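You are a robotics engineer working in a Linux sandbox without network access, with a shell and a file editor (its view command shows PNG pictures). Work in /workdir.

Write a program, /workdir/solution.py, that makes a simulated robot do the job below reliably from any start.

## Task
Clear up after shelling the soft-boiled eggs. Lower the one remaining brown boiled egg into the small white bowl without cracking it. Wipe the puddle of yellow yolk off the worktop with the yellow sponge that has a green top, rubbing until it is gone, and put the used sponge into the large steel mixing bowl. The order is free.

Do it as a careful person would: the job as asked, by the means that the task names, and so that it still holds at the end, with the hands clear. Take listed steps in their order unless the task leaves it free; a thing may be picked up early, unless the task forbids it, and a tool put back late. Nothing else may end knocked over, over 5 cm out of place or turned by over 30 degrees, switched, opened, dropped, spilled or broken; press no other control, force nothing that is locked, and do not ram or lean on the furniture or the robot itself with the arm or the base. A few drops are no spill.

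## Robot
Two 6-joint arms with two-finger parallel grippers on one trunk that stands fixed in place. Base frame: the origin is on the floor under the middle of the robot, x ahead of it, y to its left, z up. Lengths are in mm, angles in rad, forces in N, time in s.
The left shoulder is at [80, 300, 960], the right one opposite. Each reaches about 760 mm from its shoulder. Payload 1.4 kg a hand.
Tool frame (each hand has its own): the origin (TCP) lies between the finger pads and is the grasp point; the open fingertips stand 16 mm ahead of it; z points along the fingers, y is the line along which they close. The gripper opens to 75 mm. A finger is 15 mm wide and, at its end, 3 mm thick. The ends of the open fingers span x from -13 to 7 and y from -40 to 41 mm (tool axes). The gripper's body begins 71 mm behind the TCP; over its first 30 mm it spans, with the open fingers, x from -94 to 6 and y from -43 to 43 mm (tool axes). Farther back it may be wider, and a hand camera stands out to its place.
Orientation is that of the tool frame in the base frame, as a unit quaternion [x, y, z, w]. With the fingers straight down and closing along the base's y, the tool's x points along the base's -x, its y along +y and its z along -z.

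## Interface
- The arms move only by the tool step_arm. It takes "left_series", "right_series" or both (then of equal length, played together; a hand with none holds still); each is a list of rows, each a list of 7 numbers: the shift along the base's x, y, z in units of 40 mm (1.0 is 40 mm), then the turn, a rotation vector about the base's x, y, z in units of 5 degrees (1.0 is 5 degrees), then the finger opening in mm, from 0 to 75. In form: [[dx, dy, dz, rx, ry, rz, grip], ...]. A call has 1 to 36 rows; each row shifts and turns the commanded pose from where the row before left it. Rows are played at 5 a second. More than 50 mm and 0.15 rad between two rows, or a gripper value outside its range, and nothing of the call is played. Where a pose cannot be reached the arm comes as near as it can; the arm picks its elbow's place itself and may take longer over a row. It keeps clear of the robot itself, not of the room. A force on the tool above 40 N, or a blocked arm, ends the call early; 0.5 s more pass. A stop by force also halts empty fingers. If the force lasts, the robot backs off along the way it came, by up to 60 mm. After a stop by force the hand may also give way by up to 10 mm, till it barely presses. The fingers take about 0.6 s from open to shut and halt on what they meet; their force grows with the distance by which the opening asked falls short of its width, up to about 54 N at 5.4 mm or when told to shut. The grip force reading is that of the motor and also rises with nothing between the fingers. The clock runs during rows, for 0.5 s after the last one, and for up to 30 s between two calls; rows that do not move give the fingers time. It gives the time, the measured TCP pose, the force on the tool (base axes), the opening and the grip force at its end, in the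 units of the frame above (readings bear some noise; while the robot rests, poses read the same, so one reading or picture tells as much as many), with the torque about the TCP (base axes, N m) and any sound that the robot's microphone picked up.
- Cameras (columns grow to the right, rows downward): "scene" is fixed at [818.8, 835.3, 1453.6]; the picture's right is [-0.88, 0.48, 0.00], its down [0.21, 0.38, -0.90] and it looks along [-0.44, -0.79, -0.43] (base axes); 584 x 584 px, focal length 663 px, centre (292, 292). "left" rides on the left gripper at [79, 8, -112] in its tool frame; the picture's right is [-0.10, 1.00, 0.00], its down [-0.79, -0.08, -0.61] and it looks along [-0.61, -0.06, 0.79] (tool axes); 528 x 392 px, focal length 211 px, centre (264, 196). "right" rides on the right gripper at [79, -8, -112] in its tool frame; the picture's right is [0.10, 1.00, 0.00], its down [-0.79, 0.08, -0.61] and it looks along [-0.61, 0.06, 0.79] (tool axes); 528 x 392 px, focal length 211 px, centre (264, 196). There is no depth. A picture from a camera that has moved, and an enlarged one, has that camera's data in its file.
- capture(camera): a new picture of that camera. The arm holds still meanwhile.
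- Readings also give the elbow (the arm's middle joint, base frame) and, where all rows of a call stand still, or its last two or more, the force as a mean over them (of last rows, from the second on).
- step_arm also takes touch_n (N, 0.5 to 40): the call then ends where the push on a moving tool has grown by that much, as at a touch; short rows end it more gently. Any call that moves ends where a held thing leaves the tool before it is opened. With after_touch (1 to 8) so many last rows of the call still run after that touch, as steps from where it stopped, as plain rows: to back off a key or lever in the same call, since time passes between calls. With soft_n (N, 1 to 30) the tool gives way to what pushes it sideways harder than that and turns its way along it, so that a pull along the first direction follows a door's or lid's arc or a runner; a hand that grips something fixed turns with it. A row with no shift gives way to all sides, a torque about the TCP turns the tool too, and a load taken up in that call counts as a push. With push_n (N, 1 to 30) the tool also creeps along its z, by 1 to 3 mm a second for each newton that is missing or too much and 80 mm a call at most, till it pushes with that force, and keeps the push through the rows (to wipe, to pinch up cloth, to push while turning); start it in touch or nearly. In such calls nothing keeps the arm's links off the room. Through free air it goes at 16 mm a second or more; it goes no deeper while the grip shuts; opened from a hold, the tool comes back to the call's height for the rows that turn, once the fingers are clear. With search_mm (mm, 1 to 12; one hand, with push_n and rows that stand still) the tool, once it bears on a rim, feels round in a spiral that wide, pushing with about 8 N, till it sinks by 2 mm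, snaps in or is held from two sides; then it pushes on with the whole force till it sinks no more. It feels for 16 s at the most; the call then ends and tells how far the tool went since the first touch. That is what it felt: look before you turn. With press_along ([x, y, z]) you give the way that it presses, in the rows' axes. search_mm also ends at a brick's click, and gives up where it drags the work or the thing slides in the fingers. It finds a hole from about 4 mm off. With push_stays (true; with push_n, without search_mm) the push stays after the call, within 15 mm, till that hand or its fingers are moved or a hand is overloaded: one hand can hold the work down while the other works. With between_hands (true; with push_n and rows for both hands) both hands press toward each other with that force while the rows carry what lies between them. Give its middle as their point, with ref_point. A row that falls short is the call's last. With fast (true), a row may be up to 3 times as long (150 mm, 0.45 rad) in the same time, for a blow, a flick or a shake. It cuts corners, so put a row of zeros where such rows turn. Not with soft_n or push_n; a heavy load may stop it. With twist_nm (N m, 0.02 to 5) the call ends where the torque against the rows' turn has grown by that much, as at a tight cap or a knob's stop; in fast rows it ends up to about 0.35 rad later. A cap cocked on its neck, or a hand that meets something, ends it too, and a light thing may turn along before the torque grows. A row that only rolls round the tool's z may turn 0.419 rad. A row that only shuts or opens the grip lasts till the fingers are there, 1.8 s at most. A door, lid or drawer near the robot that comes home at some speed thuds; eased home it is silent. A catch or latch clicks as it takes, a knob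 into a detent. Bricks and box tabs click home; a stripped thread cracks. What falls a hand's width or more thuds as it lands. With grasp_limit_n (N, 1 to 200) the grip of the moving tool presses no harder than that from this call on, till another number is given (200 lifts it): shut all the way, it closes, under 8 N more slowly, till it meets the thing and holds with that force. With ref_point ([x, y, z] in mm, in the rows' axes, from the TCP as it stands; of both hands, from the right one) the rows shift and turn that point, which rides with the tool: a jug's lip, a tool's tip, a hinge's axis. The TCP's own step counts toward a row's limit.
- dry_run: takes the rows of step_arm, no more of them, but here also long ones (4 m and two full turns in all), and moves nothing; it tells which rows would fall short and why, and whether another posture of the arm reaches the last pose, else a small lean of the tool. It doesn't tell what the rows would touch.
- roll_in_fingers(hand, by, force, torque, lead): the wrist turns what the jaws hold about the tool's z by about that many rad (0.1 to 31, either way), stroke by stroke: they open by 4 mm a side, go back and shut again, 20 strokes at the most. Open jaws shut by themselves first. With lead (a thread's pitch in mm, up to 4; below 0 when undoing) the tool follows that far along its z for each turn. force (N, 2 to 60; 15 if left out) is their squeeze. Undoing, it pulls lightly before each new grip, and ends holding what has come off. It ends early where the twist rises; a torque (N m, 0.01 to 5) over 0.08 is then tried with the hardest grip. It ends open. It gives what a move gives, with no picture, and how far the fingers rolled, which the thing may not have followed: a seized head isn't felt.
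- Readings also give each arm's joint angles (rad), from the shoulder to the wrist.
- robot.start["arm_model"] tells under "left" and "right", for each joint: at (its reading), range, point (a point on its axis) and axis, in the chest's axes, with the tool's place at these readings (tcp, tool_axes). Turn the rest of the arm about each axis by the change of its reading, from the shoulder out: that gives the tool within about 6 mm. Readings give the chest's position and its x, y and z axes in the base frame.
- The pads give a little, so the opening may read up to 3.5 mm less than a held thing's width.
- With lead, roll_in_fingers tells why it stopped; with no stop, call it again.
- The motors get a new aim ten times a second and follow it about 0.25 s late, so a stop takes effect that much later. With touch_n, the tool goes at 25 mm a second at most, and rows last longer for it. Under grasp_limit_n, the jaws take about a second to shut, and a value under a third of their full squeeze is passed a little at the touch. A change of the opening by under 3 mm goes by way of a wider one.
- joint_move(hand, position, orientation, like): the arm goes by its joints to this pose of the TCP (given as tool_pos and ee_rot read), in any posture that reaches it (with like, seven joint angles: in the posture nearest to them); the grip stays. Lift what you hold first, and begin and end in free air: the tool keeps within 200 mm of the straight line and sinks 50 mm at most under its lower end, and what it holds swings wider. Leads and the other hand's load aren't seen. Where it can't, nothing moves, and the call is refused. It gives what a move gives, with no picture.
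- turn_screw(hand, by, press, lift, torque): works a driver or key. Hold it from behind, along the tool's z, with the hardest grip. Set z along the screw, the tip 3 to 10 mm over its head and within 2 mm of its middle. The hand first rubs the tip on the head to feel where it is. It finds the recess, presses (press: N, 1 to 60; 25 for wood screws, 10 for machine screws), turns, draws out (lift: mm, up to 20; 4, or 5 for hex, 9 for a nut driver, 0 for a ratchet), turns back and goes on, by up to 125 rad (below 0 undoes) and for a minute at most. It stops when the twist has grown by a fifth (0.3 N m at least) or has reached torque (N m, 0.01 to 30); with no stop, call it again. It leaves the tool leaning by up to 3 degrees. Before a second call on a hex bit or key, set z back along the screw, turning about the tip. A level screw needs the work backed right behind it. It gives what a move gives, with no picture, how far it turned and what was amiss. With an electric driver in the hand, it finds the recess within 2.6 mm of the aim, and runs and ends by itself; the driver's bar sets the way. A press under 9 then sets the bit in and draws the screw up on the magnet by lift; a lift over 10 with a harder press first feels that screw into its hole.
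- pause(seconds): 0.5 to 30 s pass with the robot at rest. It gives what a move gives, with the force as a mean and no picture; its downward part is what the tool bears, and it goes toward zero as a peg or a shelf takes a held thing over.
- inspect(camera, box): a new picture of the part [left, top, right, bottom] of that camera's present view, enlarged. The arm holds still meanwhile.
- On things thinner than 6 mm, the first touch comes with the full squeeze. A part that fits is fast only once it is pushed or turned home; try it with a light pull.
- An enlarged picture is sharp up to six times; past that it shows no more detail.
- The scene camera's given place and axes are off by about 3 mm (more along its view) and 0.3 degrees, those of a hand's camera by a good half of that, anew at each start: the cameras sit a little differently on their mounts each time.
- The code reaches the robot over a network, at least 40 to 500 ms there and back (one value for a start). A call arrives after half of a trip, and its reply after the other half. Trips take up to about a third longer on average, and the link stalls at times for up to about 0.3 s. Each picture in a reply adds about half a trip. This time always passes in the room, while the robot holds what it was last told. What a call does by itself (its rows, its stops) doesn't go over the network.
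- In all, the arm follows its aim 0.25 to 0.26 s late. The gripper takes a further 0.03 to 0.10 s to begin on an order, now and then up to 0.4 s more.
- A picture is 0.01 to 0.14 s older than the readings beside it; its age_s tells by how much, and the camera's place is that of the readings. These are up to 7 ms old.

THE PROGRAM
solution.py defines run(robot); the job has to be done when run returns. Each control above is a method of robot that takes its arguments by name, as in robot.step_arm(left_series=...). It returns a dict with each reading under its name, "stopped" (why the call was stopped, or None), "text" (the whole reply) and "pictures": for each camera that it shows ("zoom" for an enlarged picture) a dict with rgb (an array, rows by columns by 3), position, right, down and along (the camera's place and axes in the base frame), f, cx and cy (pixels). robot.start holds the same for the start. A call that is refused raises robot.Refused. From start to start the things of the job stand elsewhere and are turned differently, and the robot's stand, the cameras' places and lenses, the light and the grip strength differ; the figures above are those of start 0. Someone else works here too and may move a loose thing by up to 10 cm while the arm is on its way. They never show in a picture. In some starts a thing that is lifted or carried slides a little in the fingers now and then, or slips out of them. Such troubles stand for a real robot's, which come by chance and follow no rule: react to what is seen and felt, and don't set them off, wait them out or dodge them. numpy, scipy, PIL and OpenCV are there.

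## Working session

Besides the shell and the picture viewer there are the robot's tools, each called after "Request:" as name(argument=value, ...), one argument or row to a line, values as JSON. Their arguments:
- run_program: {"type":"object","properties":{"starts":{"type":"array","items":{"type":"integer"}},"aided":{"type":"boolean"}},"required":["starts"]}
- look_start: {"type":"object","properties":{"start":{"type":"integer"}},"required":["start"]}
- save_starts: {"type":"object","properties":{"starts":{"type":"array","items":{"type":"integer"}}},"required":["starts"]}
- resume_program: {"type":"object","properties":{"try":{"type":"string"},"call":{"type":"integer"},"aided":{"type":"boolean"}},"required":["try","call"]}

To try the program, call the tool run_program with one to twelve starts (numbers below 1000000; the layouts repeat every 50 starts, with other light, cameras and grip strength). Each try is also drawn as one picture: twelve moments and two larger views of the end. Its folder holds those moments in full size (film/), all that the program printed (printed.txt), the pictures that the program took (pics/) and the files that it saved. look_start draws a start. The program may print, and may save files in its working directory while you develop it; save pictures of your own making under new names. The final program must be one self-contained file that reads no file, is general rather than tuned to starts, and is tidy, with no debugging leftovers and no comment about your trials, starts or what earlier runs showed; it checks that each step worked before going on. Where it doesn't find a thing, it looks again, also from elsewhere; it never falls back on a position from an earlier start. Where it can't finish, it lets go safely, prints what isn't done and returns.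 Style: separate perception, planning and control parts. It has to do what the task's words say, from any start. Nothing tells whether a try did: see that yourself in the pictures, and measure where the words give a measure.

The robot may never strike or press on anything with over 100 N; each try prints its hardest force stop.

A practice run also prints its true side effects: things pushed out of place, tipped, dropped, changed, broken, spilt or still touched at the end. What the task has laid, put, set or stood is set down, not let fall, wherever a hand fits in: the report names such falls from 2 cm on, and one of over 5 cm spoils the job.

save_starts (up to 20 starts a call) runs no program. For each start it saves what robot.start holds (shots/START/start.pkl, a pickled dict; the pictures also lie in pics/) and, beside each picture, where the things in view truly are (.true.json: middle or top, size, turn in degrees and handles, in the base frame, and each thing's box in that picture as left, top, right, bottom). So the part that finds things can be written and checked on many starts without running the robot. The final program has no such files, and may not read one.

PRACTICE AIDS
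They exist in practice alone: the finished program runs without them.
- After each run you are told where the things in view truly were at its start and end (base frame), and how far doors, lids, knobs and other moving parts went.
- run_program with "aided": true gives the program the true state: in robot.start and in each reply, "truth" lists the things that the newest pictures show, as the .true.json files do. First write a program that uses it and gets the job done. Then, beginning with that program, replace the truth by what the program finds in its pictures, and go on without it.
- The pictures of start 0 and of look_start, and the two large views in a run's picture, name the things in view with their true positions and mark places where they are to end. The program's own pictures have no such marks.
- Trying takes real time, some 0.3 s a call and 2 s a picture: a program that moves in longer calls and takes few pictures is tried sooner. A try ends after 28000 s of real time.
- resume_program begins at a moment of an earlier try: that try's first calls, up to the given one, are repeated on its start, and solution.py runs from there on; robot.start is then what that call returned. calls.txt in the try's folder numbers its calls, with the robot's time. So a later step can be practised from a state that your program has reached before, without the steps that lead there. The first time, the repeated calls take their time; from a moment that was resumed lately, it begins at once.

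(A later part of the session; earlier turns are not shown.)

```bash
cd /workdir && cat build.sh && wc -l src/* && cat src/0_head.py src/1_perc.py
```

```text
#!/bin/bash
cd /workdir
if [ "$1" = final ]; then cat src/[0-3]*.py | grep -v '#DEV' > solution.py; else cat src/[0-9]*.py > solution.py; fi
python3 -m py_compile solution.py && wc -l solution.py
  109 src/0_head.py
  388 src/1_perc.py
  459 src/2_plan.py
  768 src/3_ctl.py
   56 src/9_dev.py
 1780 total
"""Clear up after shelling the eggs.

The left hand lowers the egg into the white bowl. The right hand wipes up the yolk
with the sponge and sets the sponge down in the steel bowl.

Lengths are in mm and in the base frame. A pose is a pair of the TCP's place and a
matrix whose columns are the tool's axes.
"""
import itertools
import math
from dataclasses import dataclass

import cv2
import numpy as np
from scipy.ndimage import map_coordinates, minimum_filter1d
from scipy.optimize import least_squares
from scipy.spatial.transform import Rotation

# ======================================================================================
# The things of the job, and geometry
# ======================================================================================

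WORKTOP = 900.0
WORK_AREA = np.array([[270.0, -640.0], [860.0, 640.0]])
EGG_HALF = np.array([28.5, 21.7, 21.7])
SPONGE_HALF = np.array([48.0, 33.0, 16.0])
SCOURER = 9.5  # thickness of the sponge's green layer


@dataclass(frozen=True)
class BowlShape:
    """A bowl: its wall as (radius, height) from the middle to the rim, and its lip's width."""
    name: str
    wall: tuple
    lip: float
    least_score: float  # that a picture has to give it

    @property
    def radius(self):
        return self.wall[-1][0]

    @property
    def height(self):
        return self.wall[-1][1]


WHITE_BOWL = BowlShape("white bowl", ((0, 6), (28, 6), (46, 16), (61, 32), (71, 51), (75, 67)), 4.0, 0.32)
STEEL_BOWL = BowlShape("steel bowl", ((0, 1), (45, 1), (68, 19), (87, 43), (99, 72), (103, 97), (110, 99)), 7.0, 0.24)


@dataclass
class Thing:
    """Where a thing lies: its middle, and its axes (length, width, height) as columns."""
    centre: np.ndarray
    axes: np.ndarray

    @property
    def yaw(self):
        return math.degrees(math.atan2(self.axes[1, 0], self.axes[0, 0]))

    def apart(self, other):
        """How differently two things lie; a degree counts as a mm."""
        return flat_distance(self.centre, other.centre) + abs(wrap(self.yaw - other.yaw, 180))


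X, Y, UP = np.eye(3)


def unit(v):
    return v / np.maximum(np.linalg.norm(v, axis=-1, keepdims=True), 1e-9)


def rotation(vector):
    return Rotation.from_rotvec(vector).as_matrix()


def rotation_vector(matrix):
    return Rotation.from_matrix(matrix).as_rotvec()


def about(axis, radians):
    return rotation(np.multiply.outer(radians, axis))


def yawed(degrees):
    return about(UP, np.radians(degrees))


def circle(count):
    """Evenly spaced points on the level unit circle."""
    return yawed(np.arange(count) * 360 / count)[:, :, 0]


def wrap(angle, period):
    return (angle + period / 2) % period - period / 2


def flat_distance(a, b):
    return np.linalg.norm((np.asarray(a) - b)[..., :2], axis=-1)


def grid(*values):
    return np.array(list(itertools.product(*values)), float)


def in_work_area(point):
    return np.all((point[..., :2] > WORK_AREA[0]) & (point[..., :2] < WORK_AREA[1]), axis=-1)


# ======================================================================================
# Perception
# ======================================================================================

class View:
    """A picture with its camera's geometry and two colour measures that ignore brightness."""

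    def __init__(self, picture):
        self.rgb = np.ascontiguousarray(picture["rgb"], dtype=np.uint8)
        self.origin = np.array(picture["position"], float)
        self.axes = np.array([picture[key] for key in ("right", "down", "along")], float)
        self.focal = float(picture["f"])
        self.middle = np.array([picture["cx"], picture["cy"]]) - 0.5
        self.size = np.array(self.rgb.shape[1::-1])
        smooth = cv2.GaussianBlur(self.rgb.astype(np.float32) / 255, (0, 0), 0.7)
        self.value = smooth.max(axis=2)
        scale = np.maximum(self.value, 0.15)
        self.redness = (smooth[..., 0] - smooth[..., 1]) / scale
        self.yellowness = (smooth[..., 1] - smooth[..., 2]) / scale
        self.clear = np.ones(self.value.shape, bool)  # not hidden by the camera's own hand or its load

    def turn(self, matrix, pivot):
        self.origin = pivot + matrix @ (self.origin - pivot)
        self.axes = self.axes @ matrix.T

    def project(self, points):
        local = (points - self.origin) @ self.axes.T
        return local[..., :2] / np.maximum(local[..., 2:], 1.0) * self.focal + self.middle

    def rays(self, pixels):
        return unit((pixels - self.middle) / self.focal @ self.axes[:2] + self.axes[2])

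    def on_level(self, pixels, height):
        rays = self.rays(pixels)
        return self.origin + rays * (height - self.origin[2]) / np.minimum(rays[..., 2:], -1e-3)

    def box_round(self, points):
        """Left, top, right and bottom of the part of the picture that shows these points."""
        pixels = self.project(points).clip(0, self.size)
        return [int(edge) for edge in (*pixels.min(axis=0), *pixels.max(axis=0))]

    def shows(self, pixels, border=0):
        return np.all((pixels >= border) & (pixels <= self.size - 1 - border), axis=-1)

    def sees(self, points):
        """1 for each point that is in plain view, else 0."""
        return sample(self.clear, self.project(points))

    def silhouette(self, points):
        """The part of the picture that the convex hull of these points covers."""
        points = points[(points - self.origin) @ self.axes[2] > 20]
        mask = np.zeros(self.value.shape, np.uint8)
        if len(points):
            cv2.fillConvexPoly(mask, cv2.convexHull(self.project(points).round().astype(np.int32)), 1)
        return mask > 0


def sample(image, pixels):
    return map_coordinates(image, [pixels[..., 1], pixels[..., 0]], output=np.float32, order=1)


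def egg_colour(view):
    return ((view.redness > 0.21) & (view.yellowness > 0.06) & (view.yellowness < 0.42)
            & (view.redness + view.yellowness > 0.42))


def yolk_colour(view):
    return (view.redness > 0.13) & (view.yellowness > 0.44) & (view.redness + view.yellowness > 0.66)


def green_colour(view):
    return (view.redness < -0.1) & (view.yellowness > 0.02)


def foam_colour(view):
    pale = (view.value > 0.88) & (view.yellowness > 0.25) & (view.redness < 0.12)  # in full light
    return pale | (view.yellowness > 0.36) & (view.yellowness < 0.6) & (view.redness < 0.25)


def sponge_colour(view):
    both = (green_colour(view) | foam_colour(view)).astype(np.uint8)
    return cv2.morphologyEx(both, cv2.MORPH_CLOSE, disc(3)) > 0


def blobs(mask, least, opening=3):
    """The connected patches of a mask, the largest first, each as a mask."""
    mask = mask.astype(np.uint8)
    if opening:
        mask = cv2.morphologyEx(mask, cv2.MORPH_OPEN, disc(opening))
    count, labels, stats, _ = cv2.connectedComponentsWithStats(mask)
    order = sorted(range(1, count), key=lambda i: -stats[i, cv2.CC_STAT_AREA])
    return [labels == i for i in order[:40] if stats[i, cv2.CC_STAT_AREA] >= least]


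def disc(size):
    return cv2.getStructuringElement(cv2.MORPH_ELLIPSE, (size, size))


def grown(mask, pixels):
    return cv2.dilate(mask.astype(np.uint8), disc(2 * pixels + 1)) > 0


def pixels_of(mask):
    return np.argwhere(mask)[:, ::-1].astype(float)


# ---- Convex things, by their outline

BEARINGS = circle(48)[:, :2]


def outline(pixels):
    """How far a set of pixels extends along each bearing."""
    return (pixels @ BEARINGS.T).max(axis=0)


def egg_surface():
    along, around = grid(np.linspace(0, math.pi, 21), np.linspace(0, 2 * math.pi, 28, endpoint=False)).T
    girth = np.sin(along) * (1 - 0.1 * np.cos(along))
    return np.column_stack([np.cos(along), girth * np.cos(around), girth * np.sin(around)]) * EGG_HALF


def sponge_surface(low, high, corner=8.0, edge=2.0):
    """The rounded corners of the sponge's slice between two heights."""
    points = []
    for sx, sy, angle in grid((-1, 1), (-1, 1), np.linspace(0, math.pi / 2, 5)):
        for z, radius in ((low, corner - edge), (low + edge, corner), (high - edge, corner), (high, corner - edge)):
            points.append([sx * (SPONGE_HALF[0] - corner + radius * math.cos(angle)),
                           sy * (SPONGE_HALF[1] - corner + radius * math.sin(angle)), z])
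    return np.array(points)


EGG_SURFACE = egg_surface()
SPONGE_SURFACE = sponge_surface(-SPONGE_HALF[2], SPONGE_HALF[2])
SCOURER_SURFACE = sponge_surface(SPONGE_HALF[2] - SCOURER, SPONGE_HALF[2])
FOAM_SURFACE = sponge_surface(-SPONGE_HALF[2], SPONGE_HALF[2] - SCOURER)


def fit_outline(view, parts, height, rest=np.eye(3), yaws=(0, 45, 90, 135), lean=1.5, turn=math.inf):
    """Fit a body that rests with its middle at about this height to (mask, surface) pairs.

    Gives the thing, if it fits at all, and the misfit in mm. Where the picture's border cuts an
    outline, that stretch is left out. The body may `lean` and `turn` from its `rest` by about so many degrees.
    """
    seen = []
    for mask, surface in parts:
        pixels = pixels_of(mask)
        whole = view.shows(pixels[(pixels @ BEARINGS.T).argmax(axis=0)], 2)
        seen.append((outline(pixels) + 0.3, whole, surface @ rest.T))
    if seen[0][1].mean() < 0.5:
        return None, math.inf
    pixels = pixels_of(parts[0][0])
    ray = view.rays(pixels.mean(axis=0))
    spread = np.linalg.norm(view.rays(pixels) - ray, axis=1).max()
    middle = seen[0][2].mean(axis=0)
    distance = 0.85 * np.linalg.norm(seen[0][2] - middle, axis=1).max() / spread
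    start = view.origin + ray * distance - middle
    mm_per_pixel = distance * (ray @ view.axes[2]) ** 1.5 / view.focal
    noise = 1.2 + 0.8 / mm_per_pixel

    def axes(v):
        return rotation(np.radians([v[4], v[5], 0.0])) @ yawed(v[3])

    def gaps(v):
        turned = axes(v).T
        return np.concatenate([(outline(view.project(surface @ turned + v[:3])) - extent)[whole]
                               for extent, whole, surface in seen])

    def residuals(v):
        ratio = gaps(v) / noise
        return np.concatenate([ratio / (1 + ratio ** 2) ** 0.25, [(v[2] - height) / 3.0, v[3] / turn], v[4:] / lean])

    best = min((least_squares(residuals, [*start, yaw, 0.0, 0.0], max_nfev=30, ftol=1e-3) for yaw in yaws),
               key=lambda fit: fit.cost).x
    misfit = np.abs(gaps(best)).mean() * mm_per_pixel + max(abs(best[2] - height) - 10, 0) / 8
    return (Thing(best[:3], axes(best) @ rest), misfit) if misfit < 4.5 else (None, math.inf)


def may_lie_on_worktop(view, mask, height, reach):
    """Whether a patch fits a thing at this height that extends over (least, most) from its middle."""
    pixels = pixels_of(mask)
    ray = view.rays(pixels.mean(axis=0))
    spread = np.linalg.norm(view.rays(pixels) - ray, axis=1).max()
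    places = view.origin + np.outer(np.linspace(*reach, 40) / spread, ray)
    return np.any(in_work_area(places) & (np.abs(places[:, 2] - height) < 22))


def egg_patches(view):
    yolk = grown(yolk_colour(view), 1)
    tint = view.redness + 0.5 * view.yellowness  # strong on the shaded side
    glow = tint * view.value  # strong on the lit side
    for rough in blobs(egg_colour(view) & ~yolk, 50, opening=5):
        near = grown(rough, 2 + int(0.1 * math.sqrt(rough.sum())))
        around = grown(near, 3) & ~near
        shaded, lit = (measure > 0.5 * (np.percentile(measure[rough], 60) + max(np.median(measure[around]), floor))
                       for measure, floor in ((tint, 0.2), (glow, 0.1)))
        yield from blobs(near & (shaded | lit) & ~yolk, 50, opening=5)[:1]


def find_egg(view, level=WORKTOP):
    height = level + EGG_HALF[2] - 1
    fits = [fit_outline(view, [(mask, EGG_SURFACE)], height, yaws=(20, 110, 200, 290), lean=0.3)
            for mask in egg_patches(view) if may_lie_on_worktop(view, mask, height, (18, 33))]
    return min(fits, key=lambda fit: fit[1], default=(None, math.inf))[0]


def likeness(view, sponge, mask, green):
    """The share of a patch's pixels that have the colour which the sponge would give them."""
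    whole, scourer, foam = (view.silhouette(surface @ sponge.axes.T + sponge.centre)
                            for surface in (SPONGE_SURFACE, SCOURER_SURFACE, FOAM_SURFACE))
    if (view.origin - sponge.centre) @ sponge.axes[:, 2] < SPONGE_HALF[2] - SCOURER:
        scourer &= ~foam
    return (whole & mask & (scourer == green)).sum() / (whole & view.clear | mask).sum()


def find_sponge(view, level=WORKTOP):
    """The sponge: flat with its green side up, or else propped up, on a long side or upside down."""
    green, found = green_colour(view), [(0.0, None)]
    for mask in blobs(sponge_colour(view), 120):
        scourer = blobs(mask & green, 25, opening=2)
        if not scourer:
            continue
        whole, top = (mask, SPONGE_SURFACE), (scourer[0], SCOURER_SURFACE)
        if may_lie_on_worktop(view, mask, level + 24, (30, 70)):
            for quarters, propped in ((0, 0), (0, 18), (1, 0), (2, 0), (3, 0)):
                rest = about(X, quarters * math.pi / 2)
                sponge = fit_outline(view, [whole] if quarters else [whole, top],
                                     level + np.abs(rest[2]) @ SPONGE_HALF + propped, rest, lean=1.5 + propped)[0]
                match = 0.0 if sponge is None else likeness(view, sponge, mask, green) - propped / 400
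                note('sponge likeness', float(match), quarters)  #DEV
                if match > 0.86:
                    return sponge
                if match > 0.7:
                    found.append((match, sponge))
        if top[0].sum() > 80 and may_lie_on_worktop(view, top[0], level + 28, (28, 66)):
            sponge, misfit = fit_outline(view, [top], level + SPONGE_HALF[2])  # the foam may blend with yolk or glare
            found.append((0.7 - misfit / 10, sponge))
    return max(found, key=lambda entry: entry[0])[1]


def find_caught_sponge(view, known):
    """The sponge, taken to be turned as is known: seen from low down, its outline does not tell."""
    fits = [fit_outline(view, [(mask, SPONGE_SURFACE)], known.centre[2], known.axes, yaws=(0,), lean=1.0, turn=0.5)
            for mask in blobs(sponge_colour(view), 120) if (mask & covered_by(view, known, 0)).any()]
    return min(fits, key=lambda fit: fit[1], default=(None, math.inf))[0]


# ---- Yolk, by its colour

def covered_by(view, thing, margin, surface=SPONGE_SURFACE):
    """The part of the picture that a thing covers, when enlarged by the margin."""
    return view.silhouette((surface + margin * np.sign(surface)) @ thing.axes.T + thing.centre)


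def find_puddle(view, level=WORKTOP, sponge=None):
    """The middle of the largest patch of wet yolk on the worktop."""
    mask = yolk_colour(view) & (view.value > 0.5)
    if sponge is not None:
        mask &= ~covered_by(view, sponge, 6)
    for patch in blobs(mask, 25):
        points = view.on_level(pixels_of(patch), level + 2)
        _, radius = cv2.minEnclosingCircle(points[:, :2].astype(np.float32))
        if np.all(in_work_area(points)) and 9 < radius < 85:
            return np.array([*np.median(points[:, :2], axis=0), level])
    return None


def find_smears(view, centres, radius, covered):
    """The spots round these places on the worktop that bear yolk, one for each square mm, and the share seen.

    The first place is the puddle's. Farther than `radius` in front of it, the worktop ends.
    """
    low, high = centres.min(axis=0) - radius, centres.max(axis=0) + radius
    xs, ys = np.arange(centres[0, 0] - radius, high[0]), np.arange(low[1], high[1])
    spots = grid(xs, ys, [centres[0, 2]]).reshape(len(xs), len(ys), 3)
    pixels = view.project(spots)
    inside = np.any([flat_distance(spots, centre) <= radius for centre in centres], axis=0)
    seen = inside & (sample(view.clear & ~covered, pixels) > 0.99)
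    if not seen.any():
        return spots[seen], 0.0
    red, yellow = (sample(image, pixels) for image in (view.redness, view.yellowness))
    red, yellow = red - np.median(red[seen]), yellow - np.median(yellow[seen])
    stained = seen & (red > 0.07) & (yellow > 0.06) & (red + yellow > 0.19)
    stained = cv2.morphologyEx(stained.astype(np.uint8), cv2.MORPH_OPEN, np.ones((2, 2))) > 0
    return spots[stained], seen.sum() / inside.sum()


# ---- Bowls, by the edges of their rim and wall

class Edges:
    """Tells how well the edges of a picture run along given curves."""

    def __init__(self, view, blur):
        self.view = view
        grey = np.log(view.rgb.astype(np.float32).mean(axis=2) + 25)
        grey = cv2.GaussianBlur(grey, (0, 0), 0.8)
        dv, du = np.gradient(grey)
        strength = du ** 2 + dv ** 2
        weight = view.clear * max(1, blur / 1.6) / (strength + 0.035 * np.sqrt(strength) + 1e-5)
        self.fields = [cv2.GaussianBlur(field * weight, (0, 0), blur) for field in (du ** 2 - dv ** 2, 2 * du * dv)]
        self.clutter = cv2.GaussianBlur(np.abs(grey - cv2.GaussianBlur(grey, (0, 0), 2.0)), (0, 0), 1.0) * view.clear

    def along(self, points, tangents):
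        """From 1 on a sharp edge along the curve, over 0 on a blank, to -1 on one across it."""
        pixels = self.view.project(points)
        u, v = np.moveaxis(unit(self.view.project(points + tangents) - pixels), -1, 0)
        cos, sin = (sample(field, pixels) for field in self.fields)
        return cos * (v ** 2 - u ** 2) - sin * 2 * u * v


def bowl_flanks(view, shape, feet):
    """The two curves along which the camera sees the wall end, for a bowl at each of these places."""
    radii, heights = np.array(shape.wall[1:]).T
    z = np.linspace(0.25, 0.85, 7) * shape.height
    r = np.interp(z, heights, radii)
    x, y, height = (view.origin - feet).T[..., None, None]
    cosine = (r - np.gradient(r, z) * (z - height)) / np.maximum(np.hypot(x, y), 1)
    angle = np.arctan2(y, x) + np.array([[-1], [1]]) * np.arccos(np.clip(cosine, -1, 1))
    return feet[:, None, None] + np.stack([r * np.cos(angle), r * np.sin(angle), z + 0 * angle], axis=-1), cosine < 1


def bowl_score(edges, shape, feet, count):
    """How well the picture shows this bowl at each of these places: an unbroken rim round a smooth inside."""
    ring = circle(count)
    top = feet[:, None] + UP * shape.height
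    outer, inner = (edges.along(top + ring * radius, np.cross(UP, ring))
                    for radius in (shape.radius, shape.radius - shape.lip))
    unbroken = minimum_filter1d(np.maximum(outer, inner), 1 + count // 14, mode="wrap").clip(0)
    in_view = edges.view.sees(top + ring * shape.radius).mean(axis=1)
    rim = (0.35 * unbroken + 0.3 * outer + 0.15 * inner).mean(axis=1) / np.maximum(in_view, 0.6)
    points, exposed = bowl_flanks(edges.view, shape, feet)
    flanks = (edges.along(points, unit(np.gradient(points, axis=2))) * exposed).mean(axis=(1, 2))
    mouth = top + ring * np.resize((0.3, 0.8, 0.55, 0.7), count)[:, None] * (shape.radius - shape.lip)
    clutter = (sample(edges.clutter, edges.view.project(mouth)).mean(axis=1)
               / np.maximum(edges.view.sees(mouth).mean(axis=1), 0.1))
    return rim + 0.2 * flanks - 2 * clutter


def find_bowl(view, shape, near, within, level=WORKTOP, slack=0.0):
    """The middle of the bowl's foot. `slack` is how far its height may differ from the level."""
    steps = np.arange(-within, within + 1, 7)
    feet = grid(near[0] + steps, near[1] + steps, level + np.unique([-0.55 * slack, 0, 0.55 * slack]))
    top = feet + UP * shape.height
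    feet = feet[in_work_area(feet) & view.shows(view.project(top), -80) & (unit(view.origin - top)[:, 2] > 0.2)]
    if not len(feet):
        return None
    pixels_per_mm = view.focal / np.linalg.norm(view.origin - (*near[:2], level + shape.height))
    stages = [(step, Edges(view, np.clip(0.5 + 0.5 * step * pixels_per_mm, 0.7, 7))) for step in (7, 3.5, 1.5, 0.5)]
    rough, found = bowl_score(stages[0][1], shape, feet, 36), []
    for _ in range(4):
        foot = feet[rough.argmax()]
        rough[np.linalg.norm(feet - foot, axis=1) < 16] = -1
        for step, edges in stages[1:]:
            steps = np.arange(-3, 4) * step
            tries = foot + grid(steps, steps, steps if slack else [0])
            tries = tries[np.abs(tries[:, 2] - level) <= slack]
            scores = bowl_score(edges, shape, tries, 92)
            foot = tries[scores.argmax()]
        found.append((scores.max(), foot))
    score, foot = max(found, key=lambda entry: entry[0])
    note(shape.name, float(score), float(max([s for s, f in found if flat_distance(f, foot) > 25], default=0)))  #DEV
    return foot if score > shape.least_score else None


def covered_by_bowl(view, shape, foot):
    """The part of the picture that a bowl covers, with a margin."""
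    return view.silhouette(np.vstack([foot + UP * height + circle(24) * (radius + 12) for radius, height in shape.wall]))


def share_in_bowl(view, mask, shape, foot):
    """How much of a bowl's mouth a colour mask fills."""
    mouth = view.silhouette(foot + UP * shape.height + circle(36) * (shape.radius - shape.lip))
    return (mask & mouth).sum() / max(mouth.sum(), 1)


# ---- The room's straight edges, which show how a hand's camera is truly turned

def straight_edges(view):
    """For each straight edge in a hand's picture, the normal of its plane of sight and a weight."""
    grey = cv2.createCLAHE(3.0, (4, 4)).apply(cv2.cvtColor(view.rgb, cv2.COLOR_RGB2GRAY))
    lines = cv2.createLineSegmentDetector().detect(grey)[0]
    ends = np.zeros((0, 2, 2)) if lines is None else lines.reshape(-1, 2, 2).astype(float)
    length = np.linalg.norm(ends[:, 0] - ends[:, 1], axis=1)
    usable = (sample(view.clear, ends.mean(axis=1)) > 0.5) & (length > 14)
    rays = view.rays(ends[usable])
    return unit(np.cross(rays[:, 0], rays[:, 1])), np.minimum(length[usable], 60) / 30
```

```bash
cd /workdir && cat src/2_plan.py
```

```text
# ======================================================================================
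# Planning
# ======================================================================================

OPEN = 75.0
NUDGE_OPENING = 32.0
EGG_IN_TOOL = np.array([-1.0, 0.0, 6.5])  # near the fingertips, so that the egg meets the bowl before they do
LINE_OF_SIGHT = np.linspace(EGG_IN_TOOL, (79, 0, -112), 9)  # from the grip to the hand's camera
SPONGE_GRIP_HEIGHT = 14.0  # of the TCP over the sponge's middle: the fingertips stay off the worktop
TURN_STEP = 15.0
TURNS = np.arange(-6, 7) * TURN_STEP  # by which the sponge may be turned on the worktop, in degrees


def tool_axes(heading, tilt, roll=0.0):
    """Fingers leaning from straight down toward a heading, then rolled; all in degrees."""
    return yawed(heading) @ about(Y, -np.radians(tilt)) @ np.diag([-1.0, 1.0, -1.0]) @ yawed(roll)


def angle_between(a, b):
    return np.degrees(np.linalg.norm(rotation_vector(a @ np.swapaxes(b, -1, -2)), axis=-1))


class ArmModel:
    """An arm's kinematics, with the joint offsets by which the hand differs from its readings.

    Joints: base, shoulder, elbow, wrist pitch, wrist yaw, roll.
    """
    SHOULDER, UPPER, FORE, LINK, ELBOW_BEND = 20.0, 264.0, 252.3, 74.0, 0.240
    WRIST = np.array([-44.0, 0.0, -166.5])
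    LONGEST, EASY = 513.0, 490.0  # from the shoulder to the wrist's pitch joint
    LOW = np.array([-1.5, -1.2, 0.0, -1.5, -1.45, -2.0])
    HIGH = np.array([1.5, 2.0, 2.9, 1.5, 1.45, 2.0])
    STRIDE = np.array([0.09, 0.06, 0.09, 0.12, 0.12, 0.14])  # in one row; more makes the arm sway

    def __init__(self, base):
        self.base = base
        self.offsets = np.zeros(4)
        self.sightings = []

    def bearing(self, point):
        return math.degrees(math.atan2(point[1] - self.base[1], point[0] - self.base[0]))

    def offset_axes(self, place, axes):
        """The axes of the base, of the three pitch joints, of the yaw and of the roll."""
        pitch = unit(np.cross(UP, place + axes @ self.WRIST - self.base))
        roll = axes[..., 2] + 0 * pitch
        return np.stack([UP + 0 * pitch, pitch, unit(np.cross(pitch, roll)), roll], axis=-1)

    def true_axes(self, place, read):
        return rotation(self.offset_axes(place, read) @ self.offsets) @ read

    def read_axes(self, place, true):
        read = true
        for _ in range(3):
            read = rotation(-self.offset_axes(place, read) @ self.offsets) @ true
        return read

    def calibrate(self, place, read, normals, weights):
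        """Find the offsets that make the room's edges, as seen so far, run along the base's axes."""
        axes = self.offset_axes(place, read)
        if len(normals) < 30:
            return
        if not self.sightings:
            turns = np.radians(grid(*[np.arange(-10, 10.1, 1.25)] * 3))
            votes = np.exp(-(np.abs(rotation(turns) @ normals.T).min(axis=1) / 0.018) ** 2) @ weights
            self.offsets = np.linalg.pinv(axes) @ turns[votes.argmax()]
        self.sightings.append((axes, normals, weights))

        def residuals(offsets):
            skews = [np.abs(n @ rotation(a @ offsets).T).min(axis=1) * w / 0.012 for a, n, w in self.sightings]
            skews = np.concatenate(skews)
            return np.concatenate([skews / np.sqrt(1 + skews ** 2), offsets / 0.04])

        self.offsets = least_squares(residuals, self.offsets, x_scale=0.01, max_nfev=30).x

    def inverse(self, place, read):
        """Joint angles, and the stretch that the pose asks of the arm."""
        wrist = place + read @ self.WRIST - self.base
        base = np.arctan2(wrist[..., 1], wrist[..., 0])
        local = about(UP, -base) @ read
        pitch = np.arctan2(local[..., 0, 2], local[..., 2, 2]) % (2 * math.pi)
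        yaw = np.arcsin(np.clip(local[..., 1, 2], -1, 1))
        roll = np.arctan2(local[..., 1, 0], local[..., 1, 1])
        out = np.linalg.norm(wrist[..., :2], axis=-1) - self.SHOULDER - self.LINK * np.sin(pitch)
        up = wrist[..., 2] - self.LINK * np.cos(pitch)
        stretch = np.hypot(out, up)
        elbow = np.arccos((np.clip(stretch, 50, self.LONGEST) ** 2 - self.UPPER ** 2 - self.FORE ** 2)
                          / (2 * self.UPPER * self.FORE))
        shoulder = np.arctan2(out, up) - np.arctan2(self.FORE * np.sin(elbow), self.UPPER + self.FORE * np.cos(elbow))
        elbow = elbow + self.ELBOW_BEND
        return np.stack([base, shoulder, elbow, pitch - shoulder - elbow, yaw, roll], axis=-1), stretch

    def forward(self, joints):
        base, shoulder, elbow, bend, yaw, roll = np.moveaxis(joints, -1, 0)
        pitch = shoulder + elbow + bend
        links = ((self.UPPER, shoulder), (self.FORE, shoulder + elbow - self.ELBOW_BEND), (self.LINK, pitch))
        out = self.SHOULDER + sum(length * np.sin(angle) for length, angle in links)
        up = sum(length * np.cos(angle) for length, angle in links)
        read = about(UP, base) @ about(Y, pitch) @ about(X, -yaw) @ about(UP, roll)
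        return self.base + np.stack([out * np.cos(base), out * np.sin(base), up], axis=-1) - read @ self.WRIST, read

    def nearest(self, place, true):
        """The pose itself or, where the arm cannot take it, one near it that it can."""
        joints, _ = self.inverse(place, self.read_axes(place, true))
        place, read = self.forward(np.clip(joints, self.LOW, self.HIGH))
        return place, self.true_axes(place, read)

    def strain(self, place, true):
        """0 for an easy pose, about 5 at the end of the reach or of a joint's range, steeply more beyond."""
        joints, stretch = self.inverse(place, self.read_axes(place, true))
        room = np.minimum(joints - self.LOW, self.HIGH - joints).min(axis=-1)
        tight = np.maximum((stretch - self.EASY) / (self.LONGEST - self.EASY), 1 - room / 0.15).clip(0)
        return 5 * tight ** 2 + 100 * (tight - 1).clip(0)


def hand_points(opening):
    """Points on the hand, in the tool frame: those of the fingers' ends, and all the others."""
    def fingers(heights):
        points = []
        for z in heights:
            back = np.interp(z, (-57, -40, -20, 0, 16), (-94, -48, -27, -15, -8))
            thick = np.interp(z, (-57, 0, 16), (26, 5, 3))
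            sides = np.outer((-1, 1), (opening / 2, opening / 2 + thick)).ravel()
            points.append(grid(np.linspace(back, 6, 2 + int(-back / 25)), sides, [z]))
        return np.vstack(points)

    plate = grid((-94, -60, -25, 6), np.linspace(-43, 43, 5), (-72, -89))
    ring = circle(8) * 29
    housing = np.vstack([ring + (-44, 0, z) for z in (-103, -118, -140, -165, -190)])
    stalk = grid(np.linspace(-15, 75, 10), (-7, 7), (-4, 4))
    stalk[:, 2] += -123.5 + 0.09 * stalk[:, 0]
    camera = grid((-11, 11), (-19, 0, 19), (-11, 11)) @ about(Y, -0.65).T + (86, 0, -120)
    return fingers((16, 4, -8)), np.vstack([fingers((-20, -32, -44, -57, -69)), plate, housing, stalk, camera])


def placed(points, place, axes):
    """Points of the tool frame in the base frame, for one pose or many."""
    return points @ np.swapaxes(axes, -1, -2) + place[..., None, :]


def gap_to_wall(points, shape, foot):
    """Distance from a bowl's wall."""
    spot = np.stack([flat_distance(points, foot), points[..., 2] - foot[2]], axis=-1)
    wall, gap = np.array(shape.wall, float), np.inf
    for a, b in zip(wall, wall[1:]):
        along = ((spot - a) @ (b - a) / ((b - a) @ (b - a))).clip(0, 1)
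        gap = np.minimum(gap, np.linalg.norm(spot - a - along[..., None] * (b - a), axis=-1))
    return gap


def gap_to_bowl(points, shape, foot):
    """Distance from the drum that encloses a bowl, below 0 inside it: nothing is to get under the rim."""
    beside, above = flat_distance(points, foot) - shape.radius, points[..., 2] - foot[2] - shape.height
    return np.hypot(beside.clip(0), above.clip(0)) + np.maximum(beside, above).clip(None, 0)


def height_over_bowl(points, shape, foot):
    return points[..., 2] - foot[2] - np.interp(flat_distance(points, foot), *np.array(shape.wall).T)


class Worktop:
    """What is known of the things on the worktop."""

    def __init__(self):
        self.bowls = {}
        self.egg = None
        self.sponge = None
        self.yolk = None

    def gap(self, points, skip=None):
        """The least distance of these points from all things but `skip`."""
        gaps = [np.full(points.shape[:-1], 500.0)]
        gaps += [gap_to_bowl(points, shape, foot) for shape, foot in self.bowls.items() if shape is not skip]
        if self.egg is not None and self.egg is not skip:
            gaps.append(np.linalg.norm(points - self.egg.centre, axis=-1) - EGG_HALF[0])
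        if self.sponge is not None and self.sponge is not skip:
            gaps.append((np.abs((points - self.sponge.centre) @ self.sponge.axes) - SPONGE_HALF).max(axis=-1))
        return np.min(gaps, axis=0).min(axis=-1)

    def overhang(self, place):
        """How far a place may lie in front of the worktop, which surely reaches as near as the yolk."""
        return 0 * place[..., 0] if self.yolk is None else (self.yolk[0] - 45 - place[..., 0]).clip(0)


def crowding(gap, wanted):
    """0 with the wanted gap, 5 with half of it, 20 at a touch."""
    return 20 * (1 - gap / wanted).clip(0) ** 2


def pose_cost(model, worktop, place, axes, opening, target):
    """How awkward poses are in which the fingers work on `target`."""
    place = place + 0 * axes[..., 0]
    cost = model.strain(place, axes)
    likely = cost < cost.min() + 40
    tips, rest = (placed(points, place[likely], axes[likely]) for points in hand_points(opening))
    cost[likely] += (crowding(np.minimum(worktop.gap(tips, target), worktop.gap(rest, target)), 32)
                     + crowding(rest[..., 2].min(axis=-1) - WORKTOP, 24))
    cost[~likely] += 100
    return cost


def straight(start, end, step=35.0, turn=6.0):
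    """Evenly spaced poses after `start`, up to `end`."""
    count = max(1, math.ceil(np.linalg.norm(end[0] - start[0]) / step), math.ceil(angle_between(start[1], end[1]) / turn))
    share = np.arange(1, count + 1)[:, None] / count
    return start[0] + share * (end[0] - start[0]), rotation(share * rotation_vector(end[1] @ start[1].T)) @ start[1]


def plan_route(model, worktop, start, end, body, laden):
    """Poses that lead from `start` to `end` and keep the points of `body` off the things."""
    def detours(pose):
        inward = unit((model.base - pose[0]) * (1, 1, 0))
        return [model.nearest(pose[0] + UP * up + inward * back, pose[1])
                for up, back in ((0, 0), (45, 0), (95, 0), (150, 40), (0, 50), (70, 70), (140, 130))]

    def cost(a, b):
        length = np.linalg.norm(b[0] - a[0])
        places, axes = model.nearest(*straight(a, b, step=15))
        points = placed(body, places, axes)
        tight = (crowding(worktop.gap(points), 35) + crowding(points[..., 2].min(axis=-1) - WORKTOP, 25)
                 + laden * worktop.overhang(places) / 50)
        return tight.mean() * (length + 2 * angle_between(a[1], b[1])) / 15 + length / 40

    firsts = [(cost(start, pose), pose) for pose in detours(start)]
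    lasts = [(cost(pose, end), pose) for pose in detours(end)]
    (_, first), (_, last) = min(itertools.product(firsts, lasts),
                                key=lambda pair: pair[0][0] + cost(pair[0][1], pair[1][1]) + pair[1][0])
    return [first, last, end]


def backed_off(pose, distance):
    """A pose from which the open fingers can slide down round what lies at `pose`."""
    place, axes = pose
    return place + unit(0.6 * UP - axes[..., 2]) * distance, axes


def grip_cost(model, worktop, place, axes, target):
    """How awkward grips are, counting fingers that come down out of line and a camera that cannot see them."""
    above, _ = model.nearest(*backed_off((place, axes), 48))
    askew = ((above - model.nearest(place, axes)[0]) * axes[..., 1]).sum(axis=-1)
    hidden = crowding(worktop.gap(placed(LINE_OF_SIGHT, place, axes), target), 24)
    return pose_cost(model, worktop, place, axes, OPEN, target) + (askew / 3) ** 2 + hidden


def plan_look(model, target, height, before):
    """A pose this high over the worktop, and short of the target, with the fingers pointing at it."""
    heading = model.bearing(target)
    place = np.array([*target[:2], WORKTOP + height]) - yawed(heading)[:, 0] * before
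    tilts = np.arange(14.0, 60.0, 2.0)
    axes = tool_axes(heading, tilts)
    cost = model.strain(place, axes) + np.abs(tilts - 0.85 * math.degrees(math.atan2(before, height))) / 10
    return model.nearest(place, axes[cost.argmin()])


def plan_bowl_look(model, worktop, shape, camera, body):
    """A pose from which the hand's camera (a view in the tool frame) sees the most of a bowl's rim."""
    top = worktop.bowls[shape] + UP * shape.height
    heading = model.bearing(top)
    before, above, tilt = grid(np.arange(0, 121, 15), np.arange(60, 131, 14), np.arange(14, 57, 3)).T
    place, axes = top + np.outer(above, UP) - np.outer(before, yawed(heading)[:, 0]), tool_axes(heading, tilt)
    rim = top + circle(24) * (shape.radius + np.resize((-8, 15), 24))[:, None]
    hidden = 1 - camera.sees((rim - place[:, None]) @ axes).mean(axis=-1)
    steepness = unit(place + axes @ camera.origin - top)[:, 2]
    cost = (model.strain(place, axes) + crowding(worktop.gap(placed(body, place, axes)), 40) + 20 * hidden ** 2
            + 60 * (0.6 - steepness).clip(0) ** 2 + above / 40 + worktop.overhang(place) / 30)
    best = cost.argmin()
    note('bowl look', before[best], above[best], tilt[best], 'hidden', float(hidden[best]), 'steep', steepness[best], cost[best])  #DEV
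    return model.nearest(place[best], axes[best])


def plan_egg_grasp(model, worktop, present):
    """A grip as nearly across the egg as the reach allows: narrow fingers fit best into the bowl."""
    egg = worktop.egg
    swing, tilt = grid(np.arange(-80, 81, 4), np.arange(14, 55, 3)).T
    axes = tool_axes(model.bearing(egg.centre) + swing, tilt)
    place = egg.centre - axes @ EGG_IN_TOOL
    lengthwise = axes[..., 1] @ egg.axes[:, 0]
    cost = (grip_cost(model, worktop, place, axes, egg) + 8 * lengthwise ** 2 + (swing / 45) ** 2
            + ((tilt - 26) / 15) ** 2 + angle_between(axes, present) / 60)
    best = cost.argmin()
    note('egg grasp', swing[best], tilt[best], cost[best])  #DEV
    return (place[best], axes[best]), cost[best]


def plan_sponge_grasp(model, worktop, sponge, deeper=0.0):
    """A grip across the sponge's width in which it can also be rubbed flat over the yolk."""
    end, tilt, behind = grid((0, 180), np.arange(20, 53, 2), (3, 10, 17, 24)).T
    ahead = yawed(sponge.yaw + end)[..., 0]
    axes = tool_axes(sponge.yaw + end, tilt)
    place = sponge.centre + UP * (SPONGE_GRIP_HEIGHT - deeper) - ahead * behind[:, None]
    heading = model.bearing(worktop.yolk)
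    wiping = worktop.yolk + UP * 25 + np.outer(25 - behind, yawed(heading)[:, 0])
    wiping = model.strain(wiping, tool_axes(heading, tilt))
    awkward = grip_cost(model, worktop, place, axes, worktop.sponge)
    cost = awkward + np.minimum(wiping, 5 + wiping / 10) + ((tilt - 28) / 20) ** 2 + (behind / 14) ** 2
    best = cost.argmin()
    return (place[best], axes[best]), cost[best] - (cost - awkward).min()


def better_places(model, worktop):
    """Shifts of the sponge, each with the cost of gripping it there after each of the TURNS."""
    sponge = worktop.sponge
    spare = max(sponge.centre[0] - worktop.yolk[0], 0.0)  # the worktop surely reaches as near as the yolk
    for pull, aside in grid(np.linspace(0, spare, 1 + round(spare / 30)), (-40, 0, 40)):
        shift = np.array([-pull, aside, 0.0])
        centre = sponge.centre + shift
        tight = (crowding(worktop.gap(centre[None], sponge) - 54, 20)
                 + crowding(flat_distance(centre, worktop.yolk) - 65, 35))
        grasp = np.array([plan_sponge_grasp(model, worktop, Thing(centre, yawed(sponge.yaw + turn)))[1] for turn in TURNS])
        skew = wrap(sponge.yaw + TURNS - model.bearing(centre), 180)
        yield shift, (np.minimum(2 * grasp, 25 + flat_distance(centre, model.base) / 10) + (skew / 25) ** 2 * (grasp < 12)
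                      + tight + np.linalg.norm(shift) / 40 + np.abs(TURNS) / 60)


def plan_nudge(model, worktop):
    """How the fingertips, pressed on the sponge's top, can slide and turn it to where it can be gripped.

    Gives the opening, the tool's axes at the start, the shift and the turn in degrees.
    """
    sponge = worktop.sponge
    swings = TURNS[1:-1]
    styles = [(tilt, 0) for tilt in (25, 35, 44, 52)] + list(itertools.product((55, 63, 70), (-80, 80)))
    tilt, roll = np.repeat(np.array(styles, float), len(swings), axis=0).T
    swing = np.tile(swings, len(styles))
    axes = tool_axes(model.bearing(sponge.centre) + swing, tilt, roll)

    def press_cost(centre):
        cost = (swing / 60) ** 2 + (tilt / 60) ** 2
        for opening, group in ((NUDGE_OPENING, roll == 0), (0.0, roll != 0)):
            place, _ = pressing_pose(centre, axes[group])
            cost[group] += pose_cost(model, worktop, place, axes[group], opening, sponge)
        return cost

    first, options = press_cost(sponge.centre), []
    for shift, outcomes in better_places(model, worktop):
        last = press_cost(sponge.centre + shift)
        for index, (turn, outcome) in itertools.product(range(len(axes)), zip(TURNS, outcomes)):
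            if swing[index] + turn in swings and not (turn and roll[index]) and (shift[0] or turn):
                options.append((outcome + first[index] + last[index + round(turn / TURN_STEP)], index, shift, turn))
    cost, index, shift, turn = min(options, key=lambda option: option[0])
    note('nudge', cost, (tilt[index], roll[index]), swing[index], shift, turn)  #DEV
    return (0.0 if roll[index] else NUDGE_OPENING), axes[index], shift, turn


def pressing_pose(centre, axes):
    """The pose in which the fingertips touch the middle of the sponge's top."""
    return centre + UP * (SPONGE_HALF[2] + 4) - axes @ np.array([-1.0, 0.0, 14.0]), axes


def plan_pinch(model, worktop):
    """A grip on as much of a corner or end of the sponge as the open fingers get round, and its cost."""
    sponge = worktop.sponge
    ring = circle(180)
    rim = ring / np.abs(ring / SPONGE_HALF).max(axis=1, keepdims=True) @ yawed(sponge.yaw).T
    swing, tilt = grid(np.arange(-60, 61, 4), np.arange(24, 55, 3)).T
    heading = model.bearing(sponge.centre) + swing
    places, bites = [], []
    for frame in yawed(heading):
        points = rim @ frame
        depth, side, _ = points[points[:, 0].argsort()].T
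        left, right = np.maximum.accumulate(side), np.minimum.accumulate(side)
        last = np.flatnonzero((left - right < OPEN - 2) & (depth < 0))[-1]
        places.append(sponge.centre + frame @ (depth[last] - 10, (left[last] + right[last]) / 2, SPONGE_GRIP_HEIGHT - 6))
        bites.append(depth[last] - depth[0])
    place, axes = np.array(places), tool_axes(heading, tilt)
    cost = grip_cost(model, worktop, place, axes, sponge) + ((45 - np.array(bites)).clip(0) / 8) ** 2
    best = cost.argmin()
    note('pinch', swing[best], tilt[best], bites[best], cost[best])  #DEV
    return (place[best], axes[best]), cost[best]


def plan_pull(model, worktop, pose):
    """A way back from the hob and upward that is clear for as far as the hand may spring."""
    aside, rise = grid(np.arange(-30, 31, 10), (30, 40, 50, 60)).T
    ways = yawed(aside) @ about(Y, np.radians(rise)) @ -X
    places = pose[0] + ways[:, None] * np.arange(25, 201, 25)[:, None]
    gaps = worktop.gap(placed(np.vstack(hand_points(40)), places, pose[1]), worktop.sponge)
    return ways[(crowding(gaps, 50).sum(axis=1) + (aside / 20) ** 2 + rise / 15).argmin()]


def plan_lay_down(model, worktop, grip):
    """The pose in which to let go of the sponge, pinched in the pose `grip`, at a better place."""
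    centre, options = worktop.sponge.centre, []
    for shift, outcomes in better_places(model, worktop):
        place, axes = centre + shift + yawed(TURNS) @ (grip[0] - centre), yawed(TURNS) @ grip[1]
        cost = outcomes + pose_cost(model, worktop, place, axes, OPEN, worktop.sponge) + crowding(-shift[:1], 50)
        options += zip(cost, place, axes)
    return min(options, key=lambda option: option[0])[1:]


def plan_topple(model, worktop):
    """The poses between which the shut fingers push over the sponge that stands on its side, and their cost."""
    sponge = worktop.sponge
    way, swing, tilt = grid((-1, 1), np.arange(-60, 61, 15), np.arange(15, 61, 5)).T  # -1 leaves it green side up
    push = np.outer(way, unit(sponge.axes[:, 2] * (1, 1, 0)))
    axes = tool_axes(model.bearing(sponge.centre) + swing, tilt)
    place = sponge.centre + UP * 13 - axes[..., 2] * 16
    start, end, landing = place - push * 52, place + push * 35, sponge.centre + push * 50
    cost = (pose_cost(model, worktop, start, axes, 0.0, None) + pose_cost(model, worktop, end, axes, 0.0, sponge)
            + crowding(worktop.gap(landing[:, None], sponge) - 25, 30) + worktop.overhang(landing) / 2 + 8 * way)
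    best = cost.argmin()
    note('topple', way[best], swing[best], tilt[best], cost[best])  #DEV
    return (start[best], axes[best]), (end[best], axes[best]), cost[best]


def plan_strokes(worktop, spots, along, count):
    """Where to land the sponge, one stroke after another, so that it covers the most yolk that is left.

    The sponge takes up what lies under it but pushes aside what its edge meets, so it
    is lifted between strokes, and each stroke is short and runs along its length.
    """
    axes = np.column_stack([along, np.cross(UP, along)])
    cells, amounts = np.unique(np.round(spots @ axes / 4) * 4, axis=0, return_counts=True)
    amounts = np.sqrt(amounts)
    places = grid(*(np.arange(low - 12, high + 13, 4) for low, high in zip(cells.min(axis=0), cells.max(axis=0))))
    offsets = (places[:, None] - cells) / (40, 22)
    cover = np.exp(-(offsets ** 6 + 0.15 * offsets ** 2).sum(axis=-1))
    room = worktop.gap((places @ axes.T + UP * WORKTOP)[:, None] + np.outer((-110, -50, 0, 40), along))
    appeal, chosen = (room / 45).clip(0.01, 1) ** 8, []
    for _ in range(count):
        best = (cover @ amounts * appeal).argmax()
        amounts *= 1 - 0.7 * cover[best]
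        appeal[np.abs(places - places[best])[:, 1] < 6] *= 0.85
        chosen.append(axes @ places[best])
    return chosen


def plan_set_down(model, worktop, shape, load, opening, fragility):
    """How to bring `load` (points in the tool frame) lowest into a bowl with the hand clear of the rim.

    `fragility` weighs each mm that the load would sink when let go. Gives the pose over the bowl,
    the pose in it, and how awkward that is.
    """
    foot = worktop.bowls[shape]
    heading = model.bearing(foot)
    outward = yawed(heading)[:, 0]
    tips, rest = hand_points(opening)
    swing, tilt, ahead = grid((-24, 0, 24), np.arange(0, 61, 2), np.arange(-24, 25, 4)).T
    axes = tool_axes(heading + swing, tilt)
    place = foot + np.outer(ahead, outward) - axes @ load.mean(axis=0)
    place[:, 2] -= np.minimum(*(height_over_bowl(placed(points, place, axes), shape, foot).min(axis=-1) - margin
                                for points, margin in ((load, 0), (tips, 7))))
    heights = placed(load, place, axes)[..., 2]
    over = place + np.outer(foot[2] + shape.height + 28 - heights.min(axis=-1), UP - 0.1 * outward)
    middle = heights.mean(axis=-1)
    cost = (model.strain(place, axes) + 0.2 * model.strain(over - 15 * outward, axes)
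            + ((middle - middle.min()) * fragility) ** 2 + (swing / 20) ** 2 + (ahead * fragility / 3) ** 2)
    likely = np.argsort(cost)[:400]
    gap = np.inf
    for share in (0.0, 0.15, 0.3, 0.5, 0.75):
        points = placed(rest, *model.nearest(place[likely] + share * (over - place)[likely], axes[likely]))
        gap = np.minimum(gap, gap_to_wall(points, shape, foot).min(axis=-1))
        gap = np.minimum(gap, np.minimum(worktop.gap(points, shape), points[..., 2].min(axis=-1) - WORKTOP))
    choice = (cost[likely] + 1.5 * crowding(gap, 17)).argmin()
    best = likely[choice]
    note('set down', swing[best], tilt[best], 'ahead', ahead[best], 'middle', middle[best], middle.min(), 'gap', gap[choice], 'cost', cost[best])  #DEV
    return model.nearest(over[best], axes[best]), (place[best], axes[best]), cost[best]
```

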